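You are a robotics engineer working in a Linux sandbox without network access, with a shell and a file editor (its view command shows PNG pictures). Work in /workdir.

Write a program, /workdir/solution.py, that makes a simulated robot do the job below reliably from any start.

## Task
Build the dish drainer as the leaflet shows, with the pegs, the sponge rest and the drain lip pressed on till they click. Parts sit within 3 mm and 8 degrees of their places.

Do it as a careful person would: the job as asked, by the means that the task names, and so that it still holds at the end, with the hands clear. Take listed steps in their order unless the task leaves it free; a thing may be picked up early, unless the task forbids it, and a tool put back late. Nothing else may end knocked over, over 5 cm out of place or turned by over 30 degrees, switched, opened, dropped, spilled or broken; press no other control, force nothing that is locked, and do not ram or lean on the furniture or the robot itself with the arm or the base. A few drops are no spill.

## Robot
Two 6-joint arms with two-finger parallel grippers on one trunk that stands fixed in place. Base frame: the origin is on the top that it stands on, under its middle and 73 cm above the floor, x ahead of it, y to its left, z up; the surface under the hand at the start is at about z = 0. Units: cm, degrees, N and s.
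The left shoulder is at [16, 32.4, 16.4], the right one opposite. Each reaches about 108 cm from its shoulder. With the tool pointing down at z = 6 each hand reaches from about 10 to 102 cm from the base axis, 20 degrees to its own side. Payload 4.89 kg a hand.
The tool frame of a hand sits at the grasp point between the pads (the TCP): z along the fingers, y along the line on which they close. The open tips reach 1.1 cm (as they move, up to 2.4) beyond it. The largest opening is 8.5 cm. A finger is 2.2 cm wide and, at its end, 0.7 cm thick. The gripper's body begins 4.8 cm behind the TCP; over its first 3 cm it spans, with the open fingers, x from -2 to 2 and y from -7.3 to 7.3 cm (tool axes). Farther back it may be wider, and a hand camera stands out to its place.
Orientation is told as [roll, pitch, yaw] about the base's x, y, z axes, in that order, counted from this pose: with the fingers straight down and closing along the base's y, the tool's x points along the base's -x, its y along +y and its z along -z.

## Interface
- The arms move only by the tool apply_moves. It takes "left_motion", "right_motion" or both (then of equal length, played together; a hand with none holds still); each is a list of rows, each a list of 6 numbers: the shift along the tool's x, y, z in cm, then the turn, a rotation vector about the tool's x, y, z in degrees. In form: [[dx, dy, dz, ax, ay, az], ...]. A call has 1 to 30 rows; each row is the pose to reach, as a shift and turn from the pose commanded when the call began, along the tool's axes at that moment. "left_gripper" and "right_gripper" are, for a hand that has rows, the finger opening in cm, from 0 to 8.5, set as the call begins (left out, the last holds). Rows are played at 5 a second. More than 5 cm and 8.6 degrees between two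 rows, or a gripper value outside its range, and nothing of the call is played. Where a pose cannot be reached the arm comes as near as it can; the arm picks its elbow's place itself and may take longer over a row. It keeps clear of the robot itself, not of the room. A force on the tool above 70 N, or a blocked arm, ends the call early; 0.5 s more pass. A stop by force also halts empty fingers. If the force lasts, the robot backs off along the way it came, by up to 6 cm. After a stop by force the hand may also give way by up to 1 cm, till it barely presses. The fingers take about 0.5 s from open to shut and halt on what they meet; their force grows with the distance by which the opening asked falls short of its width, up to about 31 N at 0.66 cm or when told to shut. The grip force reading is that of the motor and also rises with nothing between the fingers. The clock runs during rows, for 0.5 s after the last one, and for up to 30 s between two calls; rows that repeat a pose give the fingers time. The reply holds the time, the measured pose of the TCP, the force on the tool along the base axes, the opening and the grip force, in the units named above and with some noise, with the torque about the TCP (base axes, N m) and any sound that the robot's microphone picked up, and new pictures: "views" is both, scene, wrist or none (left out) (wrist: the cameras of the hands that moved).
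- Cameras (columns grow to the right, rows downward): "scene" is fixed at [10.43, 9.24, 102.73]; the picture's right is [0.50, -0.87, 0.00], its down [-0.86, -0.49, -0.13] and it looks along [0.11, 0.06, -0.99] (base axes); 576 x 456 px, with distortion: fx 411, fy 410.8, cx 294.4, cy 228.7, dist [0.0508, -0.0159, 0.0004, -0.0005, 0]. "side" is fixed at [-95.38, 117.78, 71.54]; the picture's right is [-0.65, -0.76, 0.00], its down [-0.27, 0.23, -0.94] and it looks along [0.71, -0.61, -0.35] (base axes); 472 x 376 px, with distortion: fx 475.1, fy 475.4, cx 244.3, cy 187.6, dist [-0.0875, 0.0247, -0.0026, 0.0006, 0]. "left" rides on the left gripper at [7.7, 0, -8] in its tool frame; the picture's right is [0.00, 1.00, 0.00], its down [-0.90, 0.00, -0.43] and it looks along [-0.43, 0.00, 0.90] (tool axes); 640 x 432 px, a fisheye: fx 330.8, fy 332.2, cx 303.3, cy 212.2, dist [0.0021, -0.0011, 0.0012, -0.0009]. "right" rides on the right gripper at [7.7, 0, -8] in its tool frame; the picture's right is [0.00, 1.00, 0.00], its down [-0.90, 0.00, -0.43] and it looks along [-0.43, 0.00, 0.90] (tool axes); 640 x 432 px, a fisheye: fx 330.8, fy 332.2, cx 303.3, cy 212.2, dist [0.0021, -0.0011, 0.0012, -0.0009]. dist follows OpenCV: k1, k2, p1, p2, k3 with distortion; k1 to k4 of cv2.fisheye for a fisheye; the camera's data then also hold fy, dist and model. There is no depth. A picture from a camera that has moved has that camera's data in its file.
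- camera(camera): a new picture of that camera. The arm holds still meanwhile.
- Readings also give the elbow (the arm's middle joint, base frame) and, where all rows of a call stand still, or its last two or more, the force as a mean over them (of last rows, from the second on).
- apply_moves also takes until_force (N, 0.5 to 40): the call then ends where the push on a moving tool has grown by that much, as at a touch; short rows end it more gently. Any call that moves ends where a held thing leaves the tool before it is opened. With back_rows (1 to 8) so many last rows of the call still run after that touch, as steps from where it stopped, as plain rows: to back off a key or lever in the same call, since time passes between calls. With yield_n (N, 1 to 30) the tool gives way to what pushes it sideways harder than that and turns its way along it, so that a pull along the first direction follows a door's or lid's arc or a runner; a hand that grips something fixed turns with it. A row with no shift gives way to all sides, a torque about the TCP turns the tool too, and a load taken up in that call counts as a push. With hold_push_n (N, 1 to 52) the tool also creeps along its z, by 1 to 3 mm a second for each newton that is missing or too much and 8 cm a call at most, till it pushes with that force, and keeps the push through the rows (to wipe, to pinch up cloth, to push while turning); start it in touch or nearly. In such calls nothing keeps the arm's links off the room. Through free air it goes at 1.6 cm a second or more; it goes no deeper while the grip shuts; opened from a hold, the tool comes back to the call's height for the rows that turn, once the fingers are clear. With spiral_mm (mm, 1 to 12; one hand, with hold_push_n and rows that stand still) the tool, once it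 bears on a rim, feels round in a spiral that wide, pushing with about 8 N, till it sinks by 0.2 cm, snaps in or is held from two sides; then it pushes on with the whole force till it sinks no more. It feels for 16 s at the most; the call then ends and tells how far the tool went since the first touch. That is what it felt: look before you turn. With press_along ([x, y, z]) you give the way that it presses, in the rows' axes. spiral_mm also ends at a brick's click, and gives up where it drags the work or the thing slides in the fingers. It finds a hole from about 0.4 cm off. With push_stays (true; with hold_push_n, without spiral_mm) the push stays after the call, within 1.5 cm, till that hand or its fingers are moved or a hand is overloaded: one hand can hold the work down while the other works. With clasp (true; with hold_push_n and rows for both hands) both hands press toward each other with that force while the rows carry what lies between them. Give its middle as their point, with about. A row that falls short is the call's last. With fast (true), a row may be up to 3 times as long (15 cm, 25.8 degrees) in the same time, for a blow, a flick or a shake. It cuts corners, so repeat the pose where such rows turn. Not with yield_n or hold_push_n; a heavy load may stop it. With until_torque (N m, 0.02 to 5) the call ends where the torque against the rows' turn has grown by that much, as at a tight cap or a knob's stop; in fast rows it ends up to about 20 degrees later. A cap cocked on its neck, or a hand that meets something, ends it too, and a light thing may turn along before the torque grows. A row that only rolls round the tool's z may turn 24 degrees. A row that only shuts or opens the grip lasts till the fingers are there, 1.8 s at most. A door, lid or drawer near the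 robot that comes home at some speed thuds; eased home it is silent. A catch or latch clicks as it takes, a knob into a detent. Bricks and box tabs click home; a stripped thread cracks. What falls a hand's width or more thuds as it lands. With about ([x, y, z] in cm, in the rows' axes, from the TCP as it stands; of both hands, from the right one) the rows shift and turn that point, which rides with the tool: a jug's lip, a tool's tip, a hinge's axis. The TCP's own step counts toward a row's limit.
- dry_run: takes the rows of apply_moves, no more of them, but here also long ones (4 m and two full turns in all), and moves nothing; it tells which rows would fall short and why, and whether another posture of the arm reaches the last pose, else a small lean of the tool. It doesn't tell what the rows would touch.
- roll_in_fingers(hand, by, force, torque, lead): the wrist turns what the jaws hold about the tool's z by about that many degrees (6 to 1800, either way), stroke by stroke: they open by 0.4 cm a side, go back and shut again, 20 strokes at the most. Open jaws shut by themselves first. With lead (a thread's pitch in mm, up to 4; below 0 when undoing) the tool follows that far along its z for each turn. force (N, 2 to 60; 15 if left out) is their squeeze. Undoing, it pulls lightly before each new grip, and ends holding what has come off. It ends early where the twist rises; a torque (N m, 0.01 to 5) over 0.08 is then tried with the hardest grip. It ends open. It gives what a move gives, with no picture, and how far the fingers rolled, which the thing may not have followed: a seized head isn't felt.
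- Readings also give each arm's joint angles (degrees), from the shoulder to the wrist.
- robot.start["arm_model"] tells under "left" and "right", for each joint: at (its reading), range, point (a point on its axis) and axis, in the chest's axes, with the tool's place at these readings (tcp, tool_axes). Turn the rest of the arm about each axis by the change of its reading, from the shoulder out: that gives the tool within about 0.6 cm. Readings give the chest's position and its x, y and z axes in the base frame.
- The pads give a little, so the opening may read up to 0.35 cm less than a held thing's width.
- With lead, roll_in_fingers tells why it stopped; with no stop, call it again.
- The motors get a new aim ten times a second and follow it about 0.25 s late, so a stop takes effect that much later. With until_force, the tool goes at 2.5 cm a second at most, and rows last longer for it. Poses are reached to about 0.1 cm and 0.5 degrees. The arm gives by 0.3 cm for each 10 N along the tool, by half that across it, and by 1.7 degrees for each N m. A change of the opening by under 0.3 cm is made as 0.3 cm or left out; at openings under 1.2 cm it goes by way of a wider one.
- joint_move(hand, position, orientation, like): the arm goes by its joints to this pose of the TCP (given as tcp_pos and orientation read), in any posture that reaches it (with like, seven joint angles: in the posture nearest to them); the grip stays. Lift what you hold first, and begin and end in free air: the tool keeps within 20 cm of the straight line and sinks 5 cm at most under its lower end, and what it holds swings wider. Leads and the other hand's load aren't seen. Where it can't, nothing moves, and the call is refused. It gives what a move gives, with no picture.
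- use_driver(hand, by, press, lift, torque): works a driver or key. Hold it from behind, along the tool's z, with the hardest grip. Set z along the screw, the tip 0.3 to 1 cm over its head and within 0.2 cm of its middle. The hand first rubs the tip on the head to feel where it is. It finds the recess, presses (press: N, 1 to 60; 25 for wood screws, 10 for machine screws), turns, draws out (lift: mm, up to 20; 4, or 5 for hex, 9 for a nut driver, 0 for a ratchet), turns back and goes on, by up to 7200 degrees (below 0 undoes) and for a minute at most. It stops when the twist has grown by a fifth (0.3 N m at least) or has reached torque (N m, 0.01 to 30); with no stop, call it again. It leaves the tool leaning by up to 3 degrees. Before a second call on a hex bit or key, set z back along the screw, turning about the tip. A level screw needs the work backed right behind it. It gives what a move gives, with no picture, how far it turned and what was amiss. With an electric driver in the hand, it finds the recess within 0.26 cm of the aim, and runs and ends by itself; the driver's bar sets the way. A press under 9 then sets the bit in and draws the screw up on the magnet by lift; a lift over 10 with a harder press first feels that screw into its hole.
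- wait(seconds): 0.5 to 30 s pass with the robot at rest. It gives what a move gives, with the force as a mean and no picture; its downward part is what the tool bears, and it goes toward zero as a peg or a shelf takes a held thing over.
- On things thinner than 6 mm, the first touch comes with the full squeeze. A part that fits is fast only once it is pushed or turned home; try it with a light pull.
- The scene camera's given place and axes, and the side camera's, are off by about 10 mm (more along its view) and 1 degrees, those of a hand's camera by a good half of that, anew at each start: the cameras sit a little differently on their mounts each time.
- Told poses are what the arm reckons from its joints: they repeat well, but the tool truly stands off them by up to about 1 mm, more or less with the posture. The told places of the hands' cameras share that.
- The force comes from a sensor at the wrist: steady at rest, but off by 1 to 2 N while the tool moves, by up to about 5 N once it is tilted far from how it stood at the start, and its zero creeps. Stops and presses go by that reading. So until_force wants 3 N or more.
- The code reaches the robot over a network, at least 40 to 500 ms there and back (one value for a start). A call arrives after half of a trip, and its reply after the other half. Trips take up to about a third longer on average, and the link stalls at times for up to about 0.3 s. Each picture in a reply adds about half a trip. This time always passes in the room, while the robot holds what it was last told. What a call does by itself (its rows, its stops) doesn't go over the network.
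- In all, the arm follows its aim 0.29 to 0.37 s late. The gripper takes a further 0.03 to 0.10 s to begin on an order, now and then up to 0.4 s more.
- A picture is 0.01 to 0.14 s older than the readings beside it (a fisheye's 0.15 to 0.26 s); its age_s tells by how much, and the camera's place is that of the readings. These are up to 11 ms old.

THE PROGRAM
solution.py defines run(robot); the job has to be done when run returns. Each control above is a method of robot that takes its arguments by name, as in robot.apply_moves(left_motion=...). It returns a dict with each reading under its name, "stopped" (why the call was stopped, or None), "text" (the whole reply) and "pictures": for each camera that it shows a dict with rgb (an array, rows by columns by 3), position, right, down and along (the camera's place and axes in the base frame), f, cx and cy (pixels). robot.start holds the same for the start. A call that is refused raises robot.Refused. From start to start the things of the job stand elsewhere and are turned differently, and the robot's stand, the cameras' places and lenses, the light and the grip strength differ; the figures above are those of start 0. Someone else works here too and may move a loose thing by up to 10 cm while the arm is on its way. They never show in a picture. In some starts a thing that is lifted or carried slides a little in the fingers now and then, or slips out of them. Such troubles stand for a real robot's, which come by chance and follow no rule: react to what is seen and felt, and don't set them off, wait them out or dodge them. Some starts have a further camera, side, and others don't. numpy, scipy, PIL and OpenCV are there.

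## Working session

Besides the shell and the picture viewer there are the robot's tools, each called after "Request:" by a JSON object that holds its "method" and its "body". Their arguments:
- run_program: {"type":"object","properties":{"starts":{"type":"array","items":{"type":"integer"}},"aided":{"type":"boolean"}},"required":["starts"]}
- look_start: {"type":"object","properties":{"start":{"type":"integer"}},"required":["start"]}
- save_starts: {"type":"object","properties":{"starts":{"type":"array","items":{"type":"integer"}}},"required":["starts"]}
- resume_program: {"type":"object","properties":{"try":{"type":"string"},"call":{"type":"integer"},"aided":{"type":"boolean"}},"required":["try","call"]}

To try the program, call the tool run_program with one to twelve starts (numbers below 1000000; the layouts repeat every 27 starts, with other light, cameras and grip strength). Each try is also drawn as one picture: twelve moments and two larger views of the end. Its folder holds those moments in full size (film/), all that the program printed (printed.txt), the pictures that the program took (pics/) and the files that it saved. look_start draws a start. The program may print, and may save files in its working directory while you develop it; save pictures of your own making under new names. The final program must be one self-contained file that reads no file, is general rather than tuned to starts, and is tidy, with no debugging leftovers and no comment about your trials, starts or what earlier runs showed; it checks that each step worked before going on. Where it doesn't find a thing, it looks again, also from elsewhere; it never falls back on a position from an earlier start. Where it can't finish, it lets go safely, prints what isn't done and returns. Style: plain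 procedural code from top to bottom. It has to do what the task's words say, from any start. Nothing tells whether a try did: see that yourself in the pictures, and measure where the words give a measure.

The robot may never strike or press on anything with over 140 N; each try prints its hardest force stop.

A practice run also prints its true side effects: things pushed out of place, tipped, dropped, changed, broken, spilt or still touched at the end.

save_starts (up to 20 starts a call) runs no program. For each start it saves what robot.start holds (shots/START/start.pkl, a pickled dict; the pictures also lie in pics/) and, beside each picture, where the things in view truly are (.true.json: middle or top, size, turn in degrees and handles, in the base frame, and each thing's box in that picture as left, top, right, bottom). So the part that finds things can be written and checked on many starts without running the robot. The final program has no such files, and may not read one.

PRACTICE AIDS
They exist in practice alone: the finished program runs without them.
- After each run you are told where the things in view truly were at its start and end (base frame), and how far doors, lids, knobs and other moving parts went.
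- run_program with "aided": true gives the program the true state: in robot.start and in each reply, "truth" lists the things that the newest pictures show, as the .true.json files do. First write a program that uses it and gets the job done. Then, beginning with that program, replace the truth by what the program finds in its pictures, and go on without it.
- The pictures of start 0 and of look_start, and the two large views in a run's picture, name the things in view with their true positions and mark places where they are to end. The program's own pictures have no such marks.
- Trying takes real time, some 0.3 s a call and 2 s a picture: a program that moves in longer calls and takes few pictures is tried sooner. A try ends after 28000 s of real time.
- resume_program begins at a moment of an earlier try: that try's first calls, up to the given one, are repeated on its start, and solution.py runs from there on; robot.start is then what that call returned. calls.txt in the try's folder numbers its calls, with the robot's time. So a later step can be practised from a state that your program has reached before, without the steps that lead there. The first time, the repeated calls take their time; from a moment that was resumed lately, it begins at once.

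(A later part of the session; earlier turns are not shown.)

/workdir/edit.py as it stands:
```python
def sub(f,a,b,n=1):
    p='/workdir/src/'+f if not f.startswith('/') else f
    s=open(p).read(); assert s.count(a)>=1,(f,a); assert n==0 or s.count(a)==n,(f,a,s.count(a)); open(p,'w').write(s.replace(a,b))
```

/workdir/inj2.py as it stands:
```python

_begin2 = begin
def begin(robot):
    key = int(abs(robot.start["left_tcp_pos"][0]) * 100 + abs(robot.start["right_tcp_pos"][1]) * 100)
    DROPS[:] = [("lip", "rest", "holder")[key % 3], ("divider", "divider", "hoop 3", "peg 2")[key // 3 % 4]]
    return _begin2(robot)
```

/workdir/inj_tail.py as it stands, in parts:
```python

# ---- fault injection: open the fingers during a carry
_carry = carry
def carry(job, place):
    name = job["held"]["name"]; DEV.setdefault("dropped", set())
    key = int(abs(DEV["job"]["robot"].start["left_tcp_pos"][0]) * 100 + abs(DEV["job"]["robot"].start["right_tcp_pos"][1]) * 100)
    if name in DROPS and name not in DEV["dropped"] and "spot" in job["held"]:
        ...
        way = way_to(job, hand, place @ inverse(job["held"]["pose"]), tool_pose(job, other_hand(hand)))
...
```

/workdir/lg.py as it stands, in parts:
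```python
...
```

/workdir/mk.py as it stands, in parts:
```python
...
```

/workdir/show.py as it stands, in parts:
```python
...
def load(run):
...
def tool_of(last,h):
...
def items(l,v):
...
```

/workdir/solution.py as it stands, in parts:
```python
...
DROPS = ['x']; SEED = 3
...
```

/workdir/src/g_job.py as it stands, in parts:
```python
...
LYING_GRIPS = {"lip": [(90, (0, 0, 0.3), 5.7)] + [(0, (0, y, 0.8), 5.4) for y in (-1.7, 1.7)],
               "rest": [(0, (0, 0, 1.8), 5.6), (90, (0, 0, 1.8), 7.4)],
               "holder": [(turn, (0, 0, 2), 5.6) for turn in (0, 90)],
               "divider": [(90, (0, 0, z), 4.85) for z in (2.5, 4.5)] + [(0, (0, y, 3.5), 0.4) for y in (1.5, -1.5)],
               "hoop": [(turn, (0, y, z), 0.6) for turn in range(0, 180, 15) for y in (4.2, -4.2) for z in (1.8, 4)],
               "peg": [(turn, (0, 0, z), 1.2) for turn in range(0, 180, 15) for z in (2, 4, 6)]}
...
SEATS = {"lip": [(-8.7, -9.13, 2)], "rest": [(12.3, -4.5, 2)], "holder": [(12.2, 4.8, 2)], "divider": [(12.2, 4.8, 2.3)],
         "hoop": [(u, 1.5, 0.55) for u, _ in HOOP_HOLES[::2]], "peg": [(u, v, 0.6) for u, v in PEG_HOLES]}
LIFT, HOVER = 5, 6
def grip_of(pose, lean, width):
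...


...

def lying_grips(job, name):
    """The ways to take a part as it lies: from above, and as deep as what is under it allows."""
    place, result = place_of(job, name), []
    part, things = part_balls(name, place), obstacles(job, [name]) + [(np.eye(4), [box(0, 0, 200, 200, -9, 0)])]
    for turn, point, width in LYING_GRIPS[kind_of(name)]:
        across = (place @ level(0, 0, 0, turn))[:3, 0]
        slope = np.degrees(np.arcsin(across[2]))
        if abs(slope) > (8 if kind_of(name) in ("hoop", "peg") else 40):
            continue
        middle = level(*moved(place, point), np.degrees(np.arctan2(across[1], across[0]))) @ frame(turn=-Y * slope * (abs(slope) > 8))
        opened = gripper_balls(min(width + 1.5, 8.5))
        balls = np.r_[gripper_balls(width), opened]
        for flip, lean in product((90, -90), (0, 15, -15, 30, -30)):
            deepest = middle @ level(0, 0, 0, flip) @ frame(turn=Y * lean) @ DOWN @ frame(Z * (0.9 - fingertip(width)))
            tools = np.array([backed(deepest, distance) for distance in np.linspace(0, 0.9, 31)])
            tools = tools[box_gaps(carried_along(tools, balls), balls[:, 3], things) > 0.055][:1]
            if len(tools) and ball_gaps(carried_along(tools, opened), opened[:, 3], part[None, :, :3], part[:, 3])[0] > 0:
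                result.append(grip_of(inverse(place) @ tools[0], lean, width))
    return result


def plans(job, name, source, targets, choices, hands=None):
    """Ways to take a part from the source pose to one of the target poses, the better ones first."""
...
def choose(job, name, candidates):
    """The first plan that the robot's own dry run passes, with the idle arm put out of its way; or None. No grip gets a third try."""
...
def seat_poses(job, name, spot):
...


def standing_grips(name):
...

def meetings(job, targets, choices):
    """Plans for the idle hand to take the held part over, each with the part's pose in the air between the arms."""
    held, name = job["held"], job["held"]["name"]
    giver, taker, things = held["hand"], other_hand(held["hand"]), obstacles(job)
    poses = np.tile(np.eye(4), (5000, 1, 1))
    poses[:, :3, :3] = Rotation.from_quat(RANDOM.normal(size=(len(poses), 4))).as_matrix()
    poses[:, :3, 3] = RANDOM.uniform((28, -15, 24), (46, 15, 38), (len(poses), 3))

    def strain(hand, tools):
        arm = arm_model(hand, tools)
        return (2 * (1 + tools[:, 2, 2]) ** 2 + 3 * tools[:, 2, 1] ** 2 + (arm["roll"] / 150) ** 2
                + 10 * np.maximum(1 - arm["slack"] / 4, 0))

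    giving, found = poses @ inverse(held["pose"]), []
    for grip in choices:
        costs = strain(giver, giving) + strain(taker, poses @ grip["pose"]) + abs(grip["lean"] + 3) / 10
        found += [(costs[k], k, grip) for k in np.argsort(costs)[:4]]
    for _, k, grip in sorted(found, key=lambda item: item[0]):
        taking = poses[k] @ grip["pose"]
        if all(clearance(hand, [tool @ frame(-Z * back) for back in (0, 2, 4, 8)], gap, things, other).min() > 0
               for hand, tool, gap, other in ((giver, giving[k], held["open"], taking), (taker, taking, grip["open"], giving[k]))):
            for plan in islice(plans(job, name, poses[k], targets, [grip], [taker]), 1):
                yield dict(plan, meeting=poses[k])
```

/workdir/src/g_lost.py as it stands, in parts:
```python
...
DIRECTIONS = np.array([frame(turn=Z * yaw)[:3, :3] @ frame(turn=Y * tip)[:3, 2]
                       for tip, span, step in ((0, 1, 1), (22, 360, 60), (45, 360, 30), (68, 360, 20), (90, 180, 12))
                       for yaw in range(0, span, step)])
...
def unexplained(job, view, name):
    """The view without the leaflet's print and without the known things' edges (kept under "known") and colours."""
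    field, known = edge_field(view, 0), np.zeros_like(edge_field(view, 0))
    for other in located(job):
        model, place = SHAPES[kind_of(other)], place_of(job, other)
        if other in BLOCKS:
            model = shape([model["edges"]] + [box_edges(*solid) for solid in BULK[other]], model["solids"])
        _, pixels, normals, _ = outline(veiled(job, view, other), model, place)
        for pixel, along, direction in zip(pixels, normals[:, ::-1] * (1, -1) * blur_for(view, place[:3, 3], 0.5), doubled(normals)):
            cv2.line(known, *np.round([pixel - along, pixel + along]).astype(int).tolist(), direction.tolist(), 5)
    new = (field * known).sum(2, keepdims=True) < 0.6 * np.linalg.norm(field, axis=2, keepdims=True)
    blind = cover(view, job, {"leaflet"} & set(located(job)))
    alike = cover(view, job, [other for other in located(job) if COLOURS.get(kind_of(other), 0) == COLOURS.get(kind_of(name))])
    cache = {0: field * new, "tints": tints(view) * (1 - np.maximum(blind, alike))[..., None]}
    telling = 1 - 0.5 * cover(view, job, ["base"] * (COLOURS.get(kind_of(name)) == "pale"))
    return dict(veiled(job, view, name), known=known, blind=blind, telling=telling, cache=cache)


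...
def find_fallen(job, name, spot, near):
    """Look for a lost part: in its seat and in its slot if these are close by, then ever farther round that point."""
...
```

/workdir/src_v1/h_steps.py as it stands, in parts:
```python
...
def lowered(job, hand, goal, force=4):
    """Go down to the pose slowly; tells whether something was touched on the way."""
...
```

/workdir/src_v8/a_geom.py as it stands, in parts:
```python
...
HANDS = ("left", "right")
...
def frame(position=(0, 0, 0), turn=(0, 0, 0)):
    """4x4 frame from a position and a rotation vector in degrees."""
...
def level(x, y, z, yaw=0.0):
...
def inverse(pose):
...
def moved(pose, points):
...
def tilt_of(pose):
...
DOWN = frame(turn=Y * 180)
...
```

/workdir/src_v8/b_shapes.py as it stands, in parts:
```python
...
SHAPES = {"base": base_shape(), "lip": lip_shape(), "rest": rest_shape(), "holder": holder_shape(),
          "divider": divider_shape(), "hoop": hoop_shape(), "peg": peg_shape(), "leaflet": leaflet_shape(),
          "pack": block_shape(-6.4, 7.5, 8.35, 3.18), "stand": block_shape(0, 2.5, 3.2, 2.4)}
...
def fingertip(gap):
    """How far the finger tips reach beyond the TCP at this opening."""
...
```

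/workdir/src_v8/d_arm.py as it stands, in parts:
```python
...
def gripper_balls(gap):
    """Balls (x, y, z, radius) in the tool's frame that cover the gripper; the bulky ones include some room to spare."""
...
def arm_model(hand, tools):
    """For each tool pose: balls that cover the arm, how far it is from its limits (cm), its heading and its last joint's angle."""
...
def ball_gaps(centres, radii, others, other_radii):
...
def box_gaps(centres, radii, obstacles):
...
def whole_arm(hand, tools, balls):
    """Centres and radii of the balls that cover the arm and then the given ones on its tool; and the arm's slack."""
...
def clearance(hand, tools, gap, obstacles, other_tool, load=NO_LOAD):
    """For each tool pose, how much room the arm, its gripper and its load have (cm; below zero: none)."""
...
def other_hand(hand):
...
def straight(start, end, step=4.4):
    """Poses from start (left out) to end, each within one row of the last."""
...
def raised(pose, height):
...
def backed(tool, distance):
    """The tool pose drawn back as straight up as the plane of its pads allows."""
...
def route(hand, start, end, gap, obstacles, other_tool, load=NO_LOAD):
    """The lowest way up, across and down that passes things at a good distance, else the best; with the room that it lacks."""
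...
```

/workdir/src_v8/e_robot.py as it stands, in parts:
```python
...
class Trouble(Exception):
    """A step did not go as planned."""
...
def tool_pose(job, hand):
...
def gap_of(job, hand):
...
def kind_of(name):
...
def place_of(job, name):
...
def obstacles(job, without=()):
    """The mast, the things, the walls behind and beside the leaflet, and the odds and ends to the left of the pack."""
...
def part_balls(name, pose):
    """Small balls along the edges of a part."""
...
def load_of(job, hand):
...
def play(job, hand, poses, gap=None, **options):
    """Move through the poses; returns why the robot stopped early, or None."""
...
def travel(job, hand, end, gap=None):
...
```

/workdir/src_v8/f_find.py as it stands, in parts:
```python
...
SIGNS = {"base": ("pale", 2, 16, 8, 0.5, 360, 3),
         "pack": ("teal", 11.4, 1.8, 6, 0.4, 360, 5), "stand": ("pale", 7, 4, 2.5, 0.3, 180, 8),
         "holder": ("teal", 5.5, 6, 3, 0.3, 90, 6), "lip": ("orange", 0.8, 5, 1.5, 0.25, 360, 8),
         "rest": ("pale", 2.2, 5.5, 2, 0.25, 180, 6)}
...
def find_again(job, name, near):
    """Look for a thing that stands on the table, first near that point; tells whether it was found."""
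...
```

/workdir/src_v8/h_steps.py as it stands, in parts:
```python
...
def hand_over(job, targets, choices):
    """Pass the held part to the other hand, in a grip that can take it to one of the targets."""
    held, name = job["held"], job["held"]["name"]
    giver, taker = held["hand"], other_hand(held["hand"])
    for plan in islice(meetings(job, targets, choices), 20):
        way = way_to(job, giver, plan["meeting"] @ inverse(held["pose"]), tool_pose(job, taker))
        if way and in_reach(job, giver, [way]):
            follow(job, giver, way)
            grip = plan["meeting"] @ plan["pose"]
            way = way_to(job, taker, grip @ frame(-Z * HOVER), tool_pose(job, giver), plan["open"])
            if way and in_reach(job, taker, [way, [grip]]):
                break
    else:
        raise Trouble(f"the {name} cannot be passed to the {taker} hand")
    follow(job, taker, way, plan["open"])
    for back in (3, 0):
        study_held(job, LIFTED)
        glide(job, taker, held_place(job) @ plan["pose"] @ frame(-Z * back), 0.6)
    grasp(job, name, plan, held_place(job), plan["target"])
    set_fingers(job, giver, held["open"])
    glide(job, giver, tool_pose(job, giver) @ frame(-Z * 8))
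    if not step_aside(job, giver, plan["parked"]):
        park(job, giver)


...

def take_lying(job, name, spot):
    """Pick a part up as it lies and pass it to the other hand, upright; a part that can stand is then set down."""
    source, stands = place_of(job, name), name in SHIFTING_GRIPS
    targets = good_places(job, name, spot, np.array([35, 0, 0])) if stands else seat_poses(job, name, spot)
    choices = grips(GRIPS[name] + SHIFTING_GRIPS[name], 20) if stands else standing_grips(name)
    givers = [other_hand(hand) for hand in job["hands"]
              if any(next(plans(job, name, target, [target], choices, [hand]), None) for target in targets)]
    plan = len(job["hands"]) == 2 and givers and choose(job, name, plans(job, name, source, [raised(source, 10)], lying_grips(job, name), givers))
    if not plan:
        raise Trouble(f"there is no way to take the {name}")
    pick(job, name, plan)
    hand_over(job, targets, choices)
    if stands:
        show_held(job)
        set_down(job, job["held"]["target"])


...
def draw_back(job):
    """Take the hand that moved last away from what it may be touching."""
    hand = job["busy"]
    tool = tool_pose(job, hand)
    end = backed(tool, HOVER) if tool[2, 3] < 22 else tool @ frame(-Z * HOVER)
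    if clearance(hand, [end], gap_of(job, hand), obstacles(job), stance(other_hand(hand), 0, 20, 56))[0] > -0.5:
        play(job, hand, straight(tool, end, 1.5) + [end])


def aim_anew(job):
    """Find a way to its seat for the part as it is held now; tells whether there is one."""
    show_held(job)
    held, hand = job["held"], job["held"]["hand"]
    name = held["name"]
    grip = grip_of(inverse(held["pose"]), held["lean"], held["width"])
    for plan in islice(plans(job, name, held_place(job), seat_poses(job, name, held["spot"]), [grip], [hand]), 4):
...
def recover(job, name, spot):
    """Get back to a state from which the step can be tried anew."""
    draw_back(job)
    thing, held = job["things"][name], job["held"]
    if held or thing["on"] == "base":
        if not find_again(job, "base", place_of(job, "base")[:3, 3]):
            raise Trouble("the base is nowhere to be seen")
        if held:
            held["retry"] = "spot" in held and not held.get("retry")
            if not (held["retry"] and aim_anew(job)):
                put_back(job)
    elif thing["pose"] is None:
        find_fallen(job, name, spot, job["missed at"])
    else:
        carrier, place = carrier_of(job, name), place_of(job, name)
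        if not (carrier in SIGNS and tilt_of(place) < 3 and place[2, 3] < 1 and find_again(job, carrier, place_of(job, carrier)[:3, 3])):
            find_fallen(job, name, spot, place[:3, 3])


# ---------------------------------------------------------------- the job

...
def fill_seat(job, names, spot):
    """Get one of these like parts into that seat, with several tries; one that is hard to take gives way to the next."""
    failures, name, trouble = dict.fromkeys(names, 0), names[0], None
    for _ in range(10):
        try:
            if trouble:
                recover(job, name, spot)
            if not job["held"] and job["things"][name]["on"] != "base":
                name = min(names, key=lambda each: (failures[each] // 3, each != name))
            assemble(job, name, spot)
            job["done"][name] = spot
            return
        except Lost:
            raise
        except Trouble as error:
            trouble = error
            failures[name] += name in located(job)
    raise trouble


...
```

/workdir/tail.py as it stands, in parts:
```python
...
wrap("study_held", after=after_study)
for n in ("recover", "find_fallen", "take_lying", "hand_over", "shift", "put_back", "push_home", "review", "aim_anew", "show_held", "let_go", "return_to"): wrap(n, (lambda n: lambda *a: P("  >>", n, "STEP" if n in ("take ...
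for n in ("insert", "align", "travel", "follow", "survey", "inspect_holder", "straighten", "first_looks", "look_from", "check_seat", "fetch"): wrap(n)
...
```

```bash
cd /workdir && sed -i 's/telling = 1 - 0.5 \* cover/telling = 1 - 0.25 * cover/' src/g_lost.py && cat > t49.py <<'EOF'
from show import *
import copy
D=pickle.load(open('runs/030_start6/log.pkl','rb'))
l=[l for l in D['log'] if l['call']==256][0]; l0=[l for l in D['log'] if l['call']==251][0]
job=copy.deepcopy(l['state']); job['last']=l['last']; name='hoop 3'
spot=[s for s in SEATS['hoop'] if s not in job['done'].values()]; print(spot, job['done'])
for sp in spot:
    M=list(islice(meetings(job,seat_poses(job,name,sp),standing_grips(name)),20)); print(len(M))
    for back in (11,):
        start=raised(tool_of(l0['last'],'right'),11); other=tool_of(l0['last'],'left'); print(start[:3,3],other[:3,3])
        print([round(route('right',start,m['meeting']@inverse(job['held']['pose']),.6,obstacles(job),other,load_of(job,'right'))[0],2) for m in M])
EOF
python t49.py; sed -n 250,256p runs/030_start6/calls.txt
```

```text
[(-13.8, 1.5, 0.55), (-10.4, 1.5, 0.55)] {'lip': (-8.7, -9.13, 2), 'rest': (12.3, -4.5, 2), 'holder': (12.2, 4.8, 2), 'divider': (12.2, 4.8, 2.3), 'hoop 1': (-3.6, 1.5, 0.55), 'hoop 2': (-7.0, 1.5, 0.55)}
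0
[25.76 16.11 14.33] [29.54 36.19 55.97]
[]
0
[25.76 16.11 14.33] [29.54 36.19 55.97]
[]
250 787.7 s apply_moves
251 788.9 s apply_moves
252 791.0 s apply_moves
253 794.6 s apply_moves
254 797.0 s apply_moves
255 800.0 s apply_moves
256 801.2 s apply_moves
```

```bash
cd /workdir && python - <<'EOF'
from edit import sub
sub('g_job.py','''def meetings(job, targets, choices):
    """Plans for the idle hand to take the held part over, each with the part's pose in the air between the arms."""
    held, name = job["held"], job["held"]["name"]
    giver, taker, things = held["hand"], other_hand(held["hand"]), obstacles(job)
''','''def meetings(job, name, held, targets, choices):
    """Plans for the other hand to take over a part that is held so, each with the part's pose in the air between the arms."""
    giver, taker, things = held["hand"], other_hand(held["hand"]), obstacles(job, [name])
''')
sub('g_job.py','''        if all(clearance(hand, [tool @ frame(-Z * back) for back in (0, 2, 4, 8)], gap, things, other).min() > 0
               for hand, tool, gap, other in ((giver, giving[k], held["open"], taking), (taker, taking, grip["open"], giving[k]))):
''','''        if roomy(giver, giving[k], held["open"], taking) and roomy(taker, taking, grip["open"], giving[k]):
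''')
sub('g_job.py','''    giving, found = poses @ inverse(held["pose"]), []
''','''    def roomy(hand, tool, gap, other):
        tools = np.array([tool @ frame(-Z * back) for back in (0, 2, 4, 8)])
        arm, hand_beside = arm_model(hand, tools), whole_arm(other_hand(hand), other[None], gripper_balls(8.5))
        return clearance(hand, tools, gap, things, other).min() > 0 and ball_gaps(arm["centres"][:, :20], arm["radii"][:20], *hand_beside[:2]).min() > 4

    giving, found = poses @ inverse(held["pose"]), []
''')
sub('h_steps.py','islice(meetings(job, targets, choices), 20)','islice(meetings(job, name, held, targets, choices), 20)')
sub('h_steps.py','''    plan = len(job["hands"]) == 2 and givers and choose(job, name, plans(job, name, source, [raised(source, 10)], lying_grips(job, name), givers))
    if not plan:
        raise Trouble(f"there is no way to take the {name}")
''','''    if len(job["hands"]) < 2 or not givers:
        raise Trouble(f"there is no way to take the {name}")
    plan = choose(job, name, (plan for plan in plans(job, name, source, [raised(source, 10)], lying_grips(job, name, source), givers)
                              if any(meetings(job, name, dict(plan, pose=inverse(plan["pose"])), targets, choices))))
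    if not plan:
        slide_out(job, name)
        raise Trouble(f"the {name} lies where the fingers cannot take it")
''')
sub('g_job.py','''def lying_grips(job, name):
    """The ways to take a part as it lies: from above, and as deep as what is under it allows."""
    place, result = place_of(job, name), []
''','''def lying_grips(job, name, place):
    """The ways to take a part that lies so: from above, and as deep as what is under it allows."""
    result = []
''')
sub('h_steps.py','''def take_lying(job, name, spot):''','''def slide_out(job, name):
    """Press on a part that lies too tight for the fingers with their shut tips, and slide it to where it has more room."""
    source, things = place_of(job, name), obstacles(job, [name])
    points, tip = part_balls(name, source)[:, :3], min((moved(source, grip[1]) for grip in LYING_GRIPS[kind_of(name)]), key=lambda point: point[2])
    rims = points[points[:, 2] < points[:, 2].min() + 0.8] + 0.5 * Z
    shifts = []
    for reach, heading in product((4, 8), range(0, 360, 20)):
        shift = moved(level(0, 0, 0, heading), X * reach)
        gaps = box_gaps(rims + np.outer(np.linspace(0, 1, 17), shift)[:, None], 0, things)
        room = box_gaps(points[None] + shift + 6 * Z, 0, things)[0] + gaps[-1]
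        shifts += [(room - 0.3 * reach, shift)] * bool(gaps.min() > min(gaps[0], 0.4) - 0.1)
    presses = [grip_of(inverse(source) @ level(*tip, yaw) @ frame(0.3 * Z, Y * lean) @ DOWN @ frame(-Z * fingertip(0)), lean, 0)
               for yaw in range(0, 360, 30) for lean in (0, 20, -20)]
    plan = choose(job, name, (plan for _, shift in sorted(shifts, key=lambda item: -item[0])[:6]
                              for plan in islice(plans(job, name, source, [frame(shift) @ source], presses), 3)))
    if plan:
        hand = plan["hand"]
        travel(job, hand, backed(source @ plan["pose"], HOVER), 0)
        job["things"][name]["pose"], job["missed at"] = None, moved(plan["target"], SHAPES[kind_of(name)]["middle"])
        lowered(job, hand, raised(source @ plan["pose"], -0.4))
        tool = tool_pose(job, hand)
        play(job, hand, straight(tool, plan["target"] @ inverse(source) @ tool, 0.4), hold_push_n=6, press_along=(-tool[2, :3]).tolist())


def take_lying(job, name, spot):''')
sub('h_steps.py','''        play(job, hand, straight(tool, end, 1.5) + [end])


def aim_anew''','''        play(job, hand, straight(tool, end, 1.5) + [end])
    for hand in [hand for hand in HANDS if tool_pose(job, hand)[2, 3] > 24]:
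        ends = [frame(4 * direction) @ tool_pose(job, hand) for direction in np.r_[[0 * Z], DIRECTIONS, -DIRECTIONS]]
        room = clearance(hand, ends, gap_of(job, hand), obstacles(job), tool_pose(job, other_hand(hand)), load_of(job, hand))
        if room[0] < 3:
            play(job, hand, [ends[room.argmax()]] * 2)


def aim_anew''')
sub('h_steps.py','"""Take the hand that moved last away from what it may be touching."""','"""Take the hand that moved last away from what it may be touching, and the arms apart where they hem each other in."""')
sub('h_steps.py','''        if not (carrier in SIGNS and tilt_of(place) < 3 and place[2, 3] < 1 and find_again(job, carrier, place_of(job, carrier)[:3, 3])):
            find_fallen(job, name, spot, place[:3, 3])
''','''        if not (carrier in SIGNS and tilt_of(place) < 3 and place[2, 3] < 1 and find_again(job, carrier, place_of(job, carrier)[:3, 3])):
            find_fallen(job, name, spot, place[:3, 3])
        elif carrier != name:
            find_fallen(job, name, spot, place_of(job, name)[:3, 3])
''')
EOF
grep -n "def hand_over" -A3 src/h_steps.py
```

```text
241:def hand_over(job, targets, choices):
242-    """Pass the held part to the other hand, in a grip that can take it to one of the targets."""
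243-    held, name = job["held"], job["held"]["name"]
244-    giver, taker = held["hand"], other_hand(held["hand"])
```

```bash
cd /workdir && python - <<'EOF'
from edit import sub
sub('h_steps.py','''    points, tip = part_balls(name, source)[:, :3], min((moved(source, grip[1]) for grip in LYING_GRIPS[kind_of(name)]), key=lambda point: point[2])
    rims = points[points[:, 2] < points[:, 2].min() + 0.8] + 0.5 * Z
    shifts = []
    for reach, heading in product((4, 8), range(0, 360, 20)):
        shift = moved(level(0, 0, 0, heading), X * reach)
        gaps = box_gaps(rims + np.outer(np.linspace(0, 1, 17), shift)[:, None], 0, things)
        room = box_gaps(points[None] + shift + 6 * Z, 0, things)[0] + gaps[-1]
        shifts += [(room - 0.3 * reach, shift)] * bool(gaps.min() > min(gaps[0], 0.4) - 0.1)
    presses = [grip_of(inverse(source) @ level(*tip, yaw) @ frame(0.3 * Z, Y * lean) @ DOWN @ frame(-Z * fingertip(0)), lean, 0)
               for yaw in range(0, 360, 30) for lean in (0, 20, -20)]
''','''    points, shifts = part_balls(name, source)[:, :3] + 0.5 * Z, []
    for reach, heading in product((4, 8), range(0, 360, 20)):
        shift = moved(level(0, 0, 0, heading), X * reach)
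        gaps = box_gaps(points + np.outer(np.linspace(0, 1, 17), shift)[:, None], 0, things)
        if gaps.min() > min(gaps[0], 0.4) - 0.1:
            shifts.append((gaps[-1] + box_gaps(points[None] + shift + 6 * Z, 0, things)[0] - 0.3 * reach, shift))
    presses = [grip_of(inverse(source) @ level(*moved(source, point), yaw) @ frame(0.3 * Z, Y * lean) @ DOWN @ frame(-Z * fingertip(0)), lean, 0)
               for point in {grip[1] for grip in LYING_GRIPS[kind_of(name)]} for yaw in range(0, 360, 30) for lean in (0, 20, -20)]
''')
EOF
cat > t50.py <<'EOF'
from show import *
import copy
def state(run,name,i):
    D=pickle.load(open(f'runs/{run}/log.pkl','rb'))
    c,n,st=[s for s in D['states'] if s[1]==name][i]
    job=copy.deepcopy(st); job['last']=[l for l in D['log'] if l['call']<=c][-1]['last']; return job
def choose(job,name,cands):
    t=time.time()
    for p in islice(cands,4): print(p['hand'],p['lean'],round(p['cost'],1),(place_of(job,name)@p['pose'])[:3,3],'shift',(p['target']-place_of(job,name))[:3,3],round(time.time()-t,1))
for run,name in (('030_start4','divider'),('029_start20','peg 3')):
    job=state(run,name,1); print(run,moved(place_of(job,name),SHAPES[kind_of(name)]['middle']),place_of(job,name)[:3,2],{n:place_of(job,n)[:2,3].round(1) for n in job['done']}); slide_out(job,name)
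EOF
python t50.py; python mk.py 030_start4 divider 1
```

```text
030_start4 [ 27.876 -16.425   0.296] [ 0.567  0.824 -0.023] {'lip': array([19. , 11.6]), 'rest': array([12.4, -8.9]), 'holder': array([ 20.5, -13.5])}
resume at call 163Traceback (most recent call last):
  File "/workdir/src/e_robot.py", line 145, in in_reach
    return "short" not in job["robot"].dry_run(**{hand + "_motion": rows_for(job, hand, poses)})["text"]
                          ~~~^^^^^^^^^
KeyError: 'robot'

During handling of the above exception, another exception occurred:

Traceback (most recent call last):
  File "/workdir/t50.py", line 11, in <module>
    job=state(run,name,1); print(run,moved(place_of(job,name),SHAPES[kind_of(name)]['middle']),place_of(job,name)[:3,2],{n:place_of(job,n)[:2,3].round(1) for n in job['done']}); slide_out(job,name)
                                                                                                                                                                                  ~~~~~~~~~^^^^^^^^^^
  File "/workdir/src/h_steps.py", line 313, in slide_out
    plan = choose(job, name, (plan for _, shift in sorted(shifts, key=lambda item: -item[0])[:6]
  File "/workdir/src/g_job.py", line 112, in choose
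    if way and in_reach(job, hand, [way, [grip], plan["way"], [plan["target"] @ plan["pose"]]]):
               ~~~~~~~~^^^^^^^^^^^^^^^^^^^^^^^^^^^^^^^^^^^^^^^^^^^^^^^^^^^^^^^^^^^^^^^^^^^^^^^^
  File "/workdir/src/e_robot.py", line 146, in in_reach
    except job["robot"].Refused:
           ~~~^^^^^^^^^
KeyError: 'robot'
```

```bash
cd /workdir && sed -i 's/^for run,name in/import dev; dev.choose=choose\nfor run,name in/' t50.py && python t50.py; python mk.py 030_start4 divider 1
```

```text
030_start4 [ 27.876 -16.425   0.296] [ 0.567  0.824 -0.023] {'lip': array([19. , 11.6]), 'rest': array([12.4, -8.9]), 'holder': array([ 20.5, -13.5])}
right 0 0.8 [ 28.262 -18.51    3.089] shift [ 6.128 -5.142  0.   ] 0.6
right 0 1.1 [ 28.262 -18.51    3.089] shift [ 6.128 -5.142  0.   ] 0.6
right 0 1.2 [ 28.262 -18.51    3.089] shift [ 6.128 -5.142  0.   ] 0.7
right 0 0.8 [ 28.262 -18.51    3.089] shift [ 7.518 -2.736  0.   ] 1.2
029_start20 [31.538 10.639  2.625] [-0.157 -0.987  0.022] {'lip': array([18.6,  0.3]), 'rest': array([39.6,  5. ]), 'holder': array([39.4, 14.3]), 'divider': array([39.4, 14.3]), 'hoop 1': array([23.6, 10.9]), 'hoop 2': array([20.2, 10.9]), 'hoop 3': array([16.8, 10.9]), 'hoop 4': array([13.4, 10.9]), 'peg 1': array([33.1,  5.5]), 'peg 2': array([27.6,  5.5])}
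left 0 0.7 [31.814 12.376  5.31 ] shift [0.695 3.939 0.   ] 0.5
left 0 0.8 [32.127 14.351  5.266] shift [0.695 3.939 0.   ] 0.6
left 0 1.3 [31.814 12.376  5.31 ] shift [0.695 3.939 0.   ] 0.8
left 0 0.6 [31.814 12.376  5.31 ] shift [-2.     3.464  0.   ] 1.3
resume at call 163
```

Request:
{"method": "resume_program", "body": {"try": "030_start4", "call": 163, "aided": true}}

```text
start 4: the program ran to its end; ended at 1447 s after 355 calls; force stops 0; side effects: none; picture: runs/031_start4/film.png
truly, at the start (base frame, cm): drainer base middle [22.5, -0.6, 1.5], turned -120.0 degrees; plate hoop middle [26.8, 35.6, 4.8], turned -97.0 degrees; plate hoop middle [26.3, 32.0, 4.8], turned -97.0 degrees; plate hoop middle [25.9, 28.4, 4.8], turned -97.0 degrees; plate hoop middle [25.4, 24.9, 4.8], turned -97.0 degrees; cutlery holder middle [34.5, -23.7, 4.3], turned -98.0 degrees; cutlery divider middle [31.8, -36.2, 5.4], turned -88.0 degrees; bottle peg middle [35.7, 34.5, 6.3], turned 83.0 degrees; bottle peg middle [35.3, 30.9, 6.3], turned 83.0 degrees; bottle peg middle [34.8, 27.3, 6.3], turned 83.0 degrees; bottle peg middle [34.4, 23.7, 6.3], turned 83.0 degrees; sponge rest middle [18.1, -24.2, 1.4], turned -97.0 degrees; drain lip middle [20.8, -39.1, 0.8], turned -80.0 degrees; drainer leaflet middle [53.9, 8.9, 13.3], turned -97.0 degrees; packing block middle [28.7, 29.9, 1.6], turned -97.0 degrees; slotted block middle [31.8, -36.2, 1.2], turned -88.0 degrees
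truly, at the end (base frame, cm): drainer base middle [22.5, -0.6, 1.5], turned -120.0 degrees; plate hoop middle [25.6, 1.7, 5.0], turned 60.0 degrees; plate hoop middle [27.3, 4.7, 5.0], turned 60.0 degrees; plate hoop middle [29.1, 7.6, 5.0], turned -120.0 degrees; plate hoop middle [30.8, 10.6, 5.0], turned -120.0 degrees; cutlery holder middle [20.4, -13.6, 6.3], turned -120.0 degrees; cutlery divider middle [20.5, -13.6, 7.4], turned -120.0 degrees; bottle peg middle [26.2, -3.2, 6.5], turned -1.0 degrees; bottle peg middle [18.9, 1.1, 6.5], turned -1.0 degrees; bottle peg middle [16.1, -3.6, 6.5], turned -1.0 degrees; bottle peg middle [23.5, -7.9, 6.5], turned 33.0 degrees; sponge rest middle [12.4, -8.8, 3.4], turned 60.0 degrees; drain lip middle [18.9, 11.6, 2.8], turned -120.0 degrees
The dish drainer is built.
[163  502.7]   >> take_lying STEP cpu 1
[167  520.1] TROUBLE divider in take_lying the divider lies where the fingers cannot take it
[192  595.3]   >> take_lying STEP cpu 31
[202  627.7] TROUBLE divider in follow the divider slipped out of the fingers
[227  704.0]   >> take_lying STEP cpu 60
[235  732.9] TROUBLE divider in follow the divider slipped out of the fingers
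[254  792.7]   >> take_lying STEP cpu 88
[304  923.3] TROUBLE hoop 1 in follow the hoop 1 slipped out of the fingers
[330 1016.5]   >> take_lying STEP cpu 133
[518 1447.2] END mm li1 re2 ho2 di1 ho1 ho1 ho0 ho1 pe1 pe0 pe0 pe0
[518 1447.2] END cpu 169
```

```bash
cd /workdir; python lg.py 031_start4 163 305 | grep -v "locate\|sitting" | cut -c1-220 | head -80
```

```text
163 ===== divider cpu 1
163 >> take_lying STEP cpu 1
165 r right: 0.0 p [28.25 -18.51 9.13] F [-0.4 -0.2 -0.2] gap 0.0 |
166 r until: 4 p [28.29 -18.5 2.75] F [-1.12 -0.33 3.1] gap 0.0 | TOUCH
167 r push: 6 p [34.45 -23.64 2.75] F [-1.5 1.7 5.4] gap 0.0 |
167 TROUBLE divider in take_lying the divider lies where the fingers cannot take it
167 >> recover cpu 2
168 >> find_fallen cpu 2
186 hunt divider [34. -21.57 0] 0.93 [31.16 -25.67 0.29 -44.02 90.51] mid [34.05 -21.47 0.24] true [[34.0 -21.6 0.2] 90]
192 hunt divider [33.99 -21.55 0] 0.90 [31.17 -25.66 0.33 -119.58 90.81] mid [34.07 -21.46 0.25] true [[34.0 -21.6 0.2] 90]
192 ===== divider cpu 31
192 >> take_lying STEP cpu 31
193 pick divider right lean 0 w 4.85 cost 3.6
197 r until: 6 p [33.76 -21.94 2.21] F [-0.25 0.05 0.17] gap 6.4 |
199 r right: 0.0 p [33.77 -21.94 2.22] F [-0.39 -0.1 0.27] gap 4.85 |
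200 >> hand_over cpu 32
202 r p [33.61 -20.11 37.5] F [-0.5 -0.3 0.1] gap 0.0 | the held thing left the tool heard thud
202 TROUBLE divider in follow the divider slipped out of the fingers
202 >> recover cpu 32
203 >> find_fallen cpu 32
221 hunt divider [34.01 -21.49 0] 0.88 [36.75 -29.69 0.25 29.73 90.58] mid [39.82 -25.62 0.2] true [[39.7 -25.7 0.2] 90]
227 hunt divider [39.76 -25.7 0] 0.88 [36.74 -29.68 0.29 -176.36 90.55] mid [39.81 -25.6 0.24] true [[39.7 -25.7 0.2] 90]
227 ===== divider cpu 60
227 >> take_lying STEP cpu 60
228 pick divider right lean 0 w 4.85 cost 3.6
232 r until: 6 p [39.5 -26.13 2.15] F [-0.36 -0.11 0.01] gap 6.33 |
234 r right: 0.0 p [39.5 -26.13 2.16] F [-0.35 0.16 0.38] gap 4.88 |
235 r p [39.45 -26.13 10.06] F [-0.4 -0.1 -0.3] gap 0.0 | the held thing left the tool
235 TROUBLE divider in follow the divider slipped out of the fingers
235 >> recover cpu 62
236 >> find_fallen cpu 62
248 hunt divider [39.83 -25.7 0] 0.93 [36.67 -29.77 0.19 115.62 90.14] mid [39.78 -25.73 0.18] true [[39.7 -25.8 0.2] 90]
254 hunt divider [39.71 -25.8 0] 0.90 [36.67 -29.76 0.25 -133.82 90.4] mid [39.78 -25.72 0.21] true [[39.7 -25.8 0.2] 90]
254 ===== divider cpu 88
254 >> take_lying STEP cpu 88
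255 pick divider right lean 0 w 4.85 cost 3.6
259 r until: 6 p [38.22 -27.75 2.22] F [-0.31 0.05 0.98] gap 6.4 |
261 r right: 0.0 p [38.24 -27.74 2.25] F [-0.67 -0.25 2.97] gap 4.88 |
262 >> hand_over cpu 89
268 study [-0.02 0.09 0.05 1.25 -0.25 0.36] true-mid [[0.01 -0.04 -0.12] 28] tilt 28.1
271 study [0.02 0.11 -0.01 1.31 0.18 0.44] true-mid [[0.03 -0.07 -0.08] 28] tilt 28.5
273 l left: 0.0 p [34.51 7.38 45.89] F [1.2 -0.86 0.56] gap 0.41 |
276 >> aim_anew cpu 90
276 >> show_held cpu 90
281 study [0.05 0.03 0.05 0.74 -0.86 0.13] true-mid [[0.05 -0.02 -0.06] 2] tilt 1.6
285 held [0. 0.03 -0. 0.3 0 -0.16] tip [-0. -0.03 -0.] sup 0.84 96
285 TRUE-prior tool axes [0.04 -0. 0.41] tilt 0 prior tilt 0.1 SLID
288 l until: 4 p [20.42 -13.7 14.92] F [-0.2 1.0 -0.9] gap 0.37 |
289 l until: 4 p [20.45 -13.65 13.66] F [-0.1 0.3 0.6] gap 0.37 | TOUCH
291 l push: 10 p [20.47 -13.74 13.65] F [-1.16 1.46 9.17] gap 0.41 |
294 ===== hoop 1 cpu 91
295 pick hoop 1 left lean 0 w 0.6 cost 1.7
300 l until: 6 p [26.84 35.53 10.16] F [0.16 0.24 0.09] gap 2.18 |
302 l left: 0.0 p [26.84 35.53 10.17] F [0.08 0.11 0.12] gap 0.55 |
304 l p [25.43 1.86 23.18] F [0.2 0.5 -0.5] gap 0.0 | the held thing left the tool heard thud
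304 TROUBLE hoop 1 in follow the hoop 1 slipped out of the fingers
304 >> recover cpu 93
305 >> find_fallen cpu 94
```

```bash
cd /workdir && sed -i 's/    for _ in range(10):\n        try:/X/' src/h_steps.py && python - <<'EOF'
from edit import sub
sub('h_steps.py','''    for _ in range(10):
        try:''','''    for _ in range(12):
        try:''')
import pickle,glob
K={}
for f in glob.glob('shots/*/start.pkl'):
    s=pickle.load(open(f,'rb')); K[int(f.split('/')[1])]=int(abs(s["left_tcp_pos"][0]) * 100 + abs(s["right_tcp_pos"][1]) * 100)
print(sorted(K.items()))
cfg={K[20]:(["hoop 2","peg 3"],0),K[1]:(["hoop 2","peg 3"],0)}
for s in (22,26,6,19): key=K[s]; cfg[key]=([("lip", "rest", "holder")[key % 3], ("divider", "divider", "hoop 3", "peg 2")[key // 3 % 4]],3)
for s,d in ((2,["divider","peg 4"]),(3,["hoop 1","peg 1"]),(5,["divider","hoop 4"]),(7,["hoop 4","peg 2"]),(9,["holder","peg 4"]),(11,["rest","hoop 2"])): cfg[K[s]]=(d,7)
print(len(cfg))
open('inj2.py','w').write(f'''
_begin2 = begin
def begin(robot):
    global SEED
    key = int(abs(robot.start["left_tcp_pos"][0]) * 100 + abs(robot.start["right_tcp_pos"][1]) * 100)
    cfg = {cfg!r}
    DROPS[:], SEED = cfg[min(cfg, key=lambda k: abs(k - key))]
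    return _begin2(robot)
''')
EOF
sed -i 's/"put_back", "push_home", "review"/"put_back", "slide_out", "push_home", "review"/; s/if n in ("take_lying", "shift",/if n in ("take_lying", "slide_out", "shift",/' tail.py
sed -i 's/print("\\n".join(l\[:150\] for l in DEV\["lines"\] if \(.*\)))$/print("\\n".join([l[:130] for l in DEV["lines"] if \1][-18:]))/' tail.py; grep -n 'full.txt' tail.py
DROPS="x" EXTRA=inj2.py python mk.py; cp -r src src_v9
```

```text
[(0, 3386), (1, 3155), (2, 13607), (3, 11105), (4, 8932), (5, 7994), (6, 7772), (7, 4067), (8, 8564), (9, 9007), (10, 9652), (11, 10497), (12, 9051), (13, 4912), (14, 8971), (15, 8081), (16, 7342), (17, 7905), (18, 4357), (19, 6760), (20, 6695), (21, 7428), (22, 2438), (23, 7764), (24, 5769), (25, 10434), (26, 9020), (27, 2361), (28, 5395), (29, 10292), (30, 10986), (31, 8658), (32, 8151), (33, 8803), (34, 4406), (35, 8131), (36, 10568), (37, 9041), (38, 9200), (39, 9064)]
12
109:        open("full.txt", "w").write("\n".join(DEV["lines"])); print("\n".join([l[:130] for l in DEV["lines"] if "TROUBLE" in l or "END" in l or "STEP" in l or "blocked" in l][-18:]))
```

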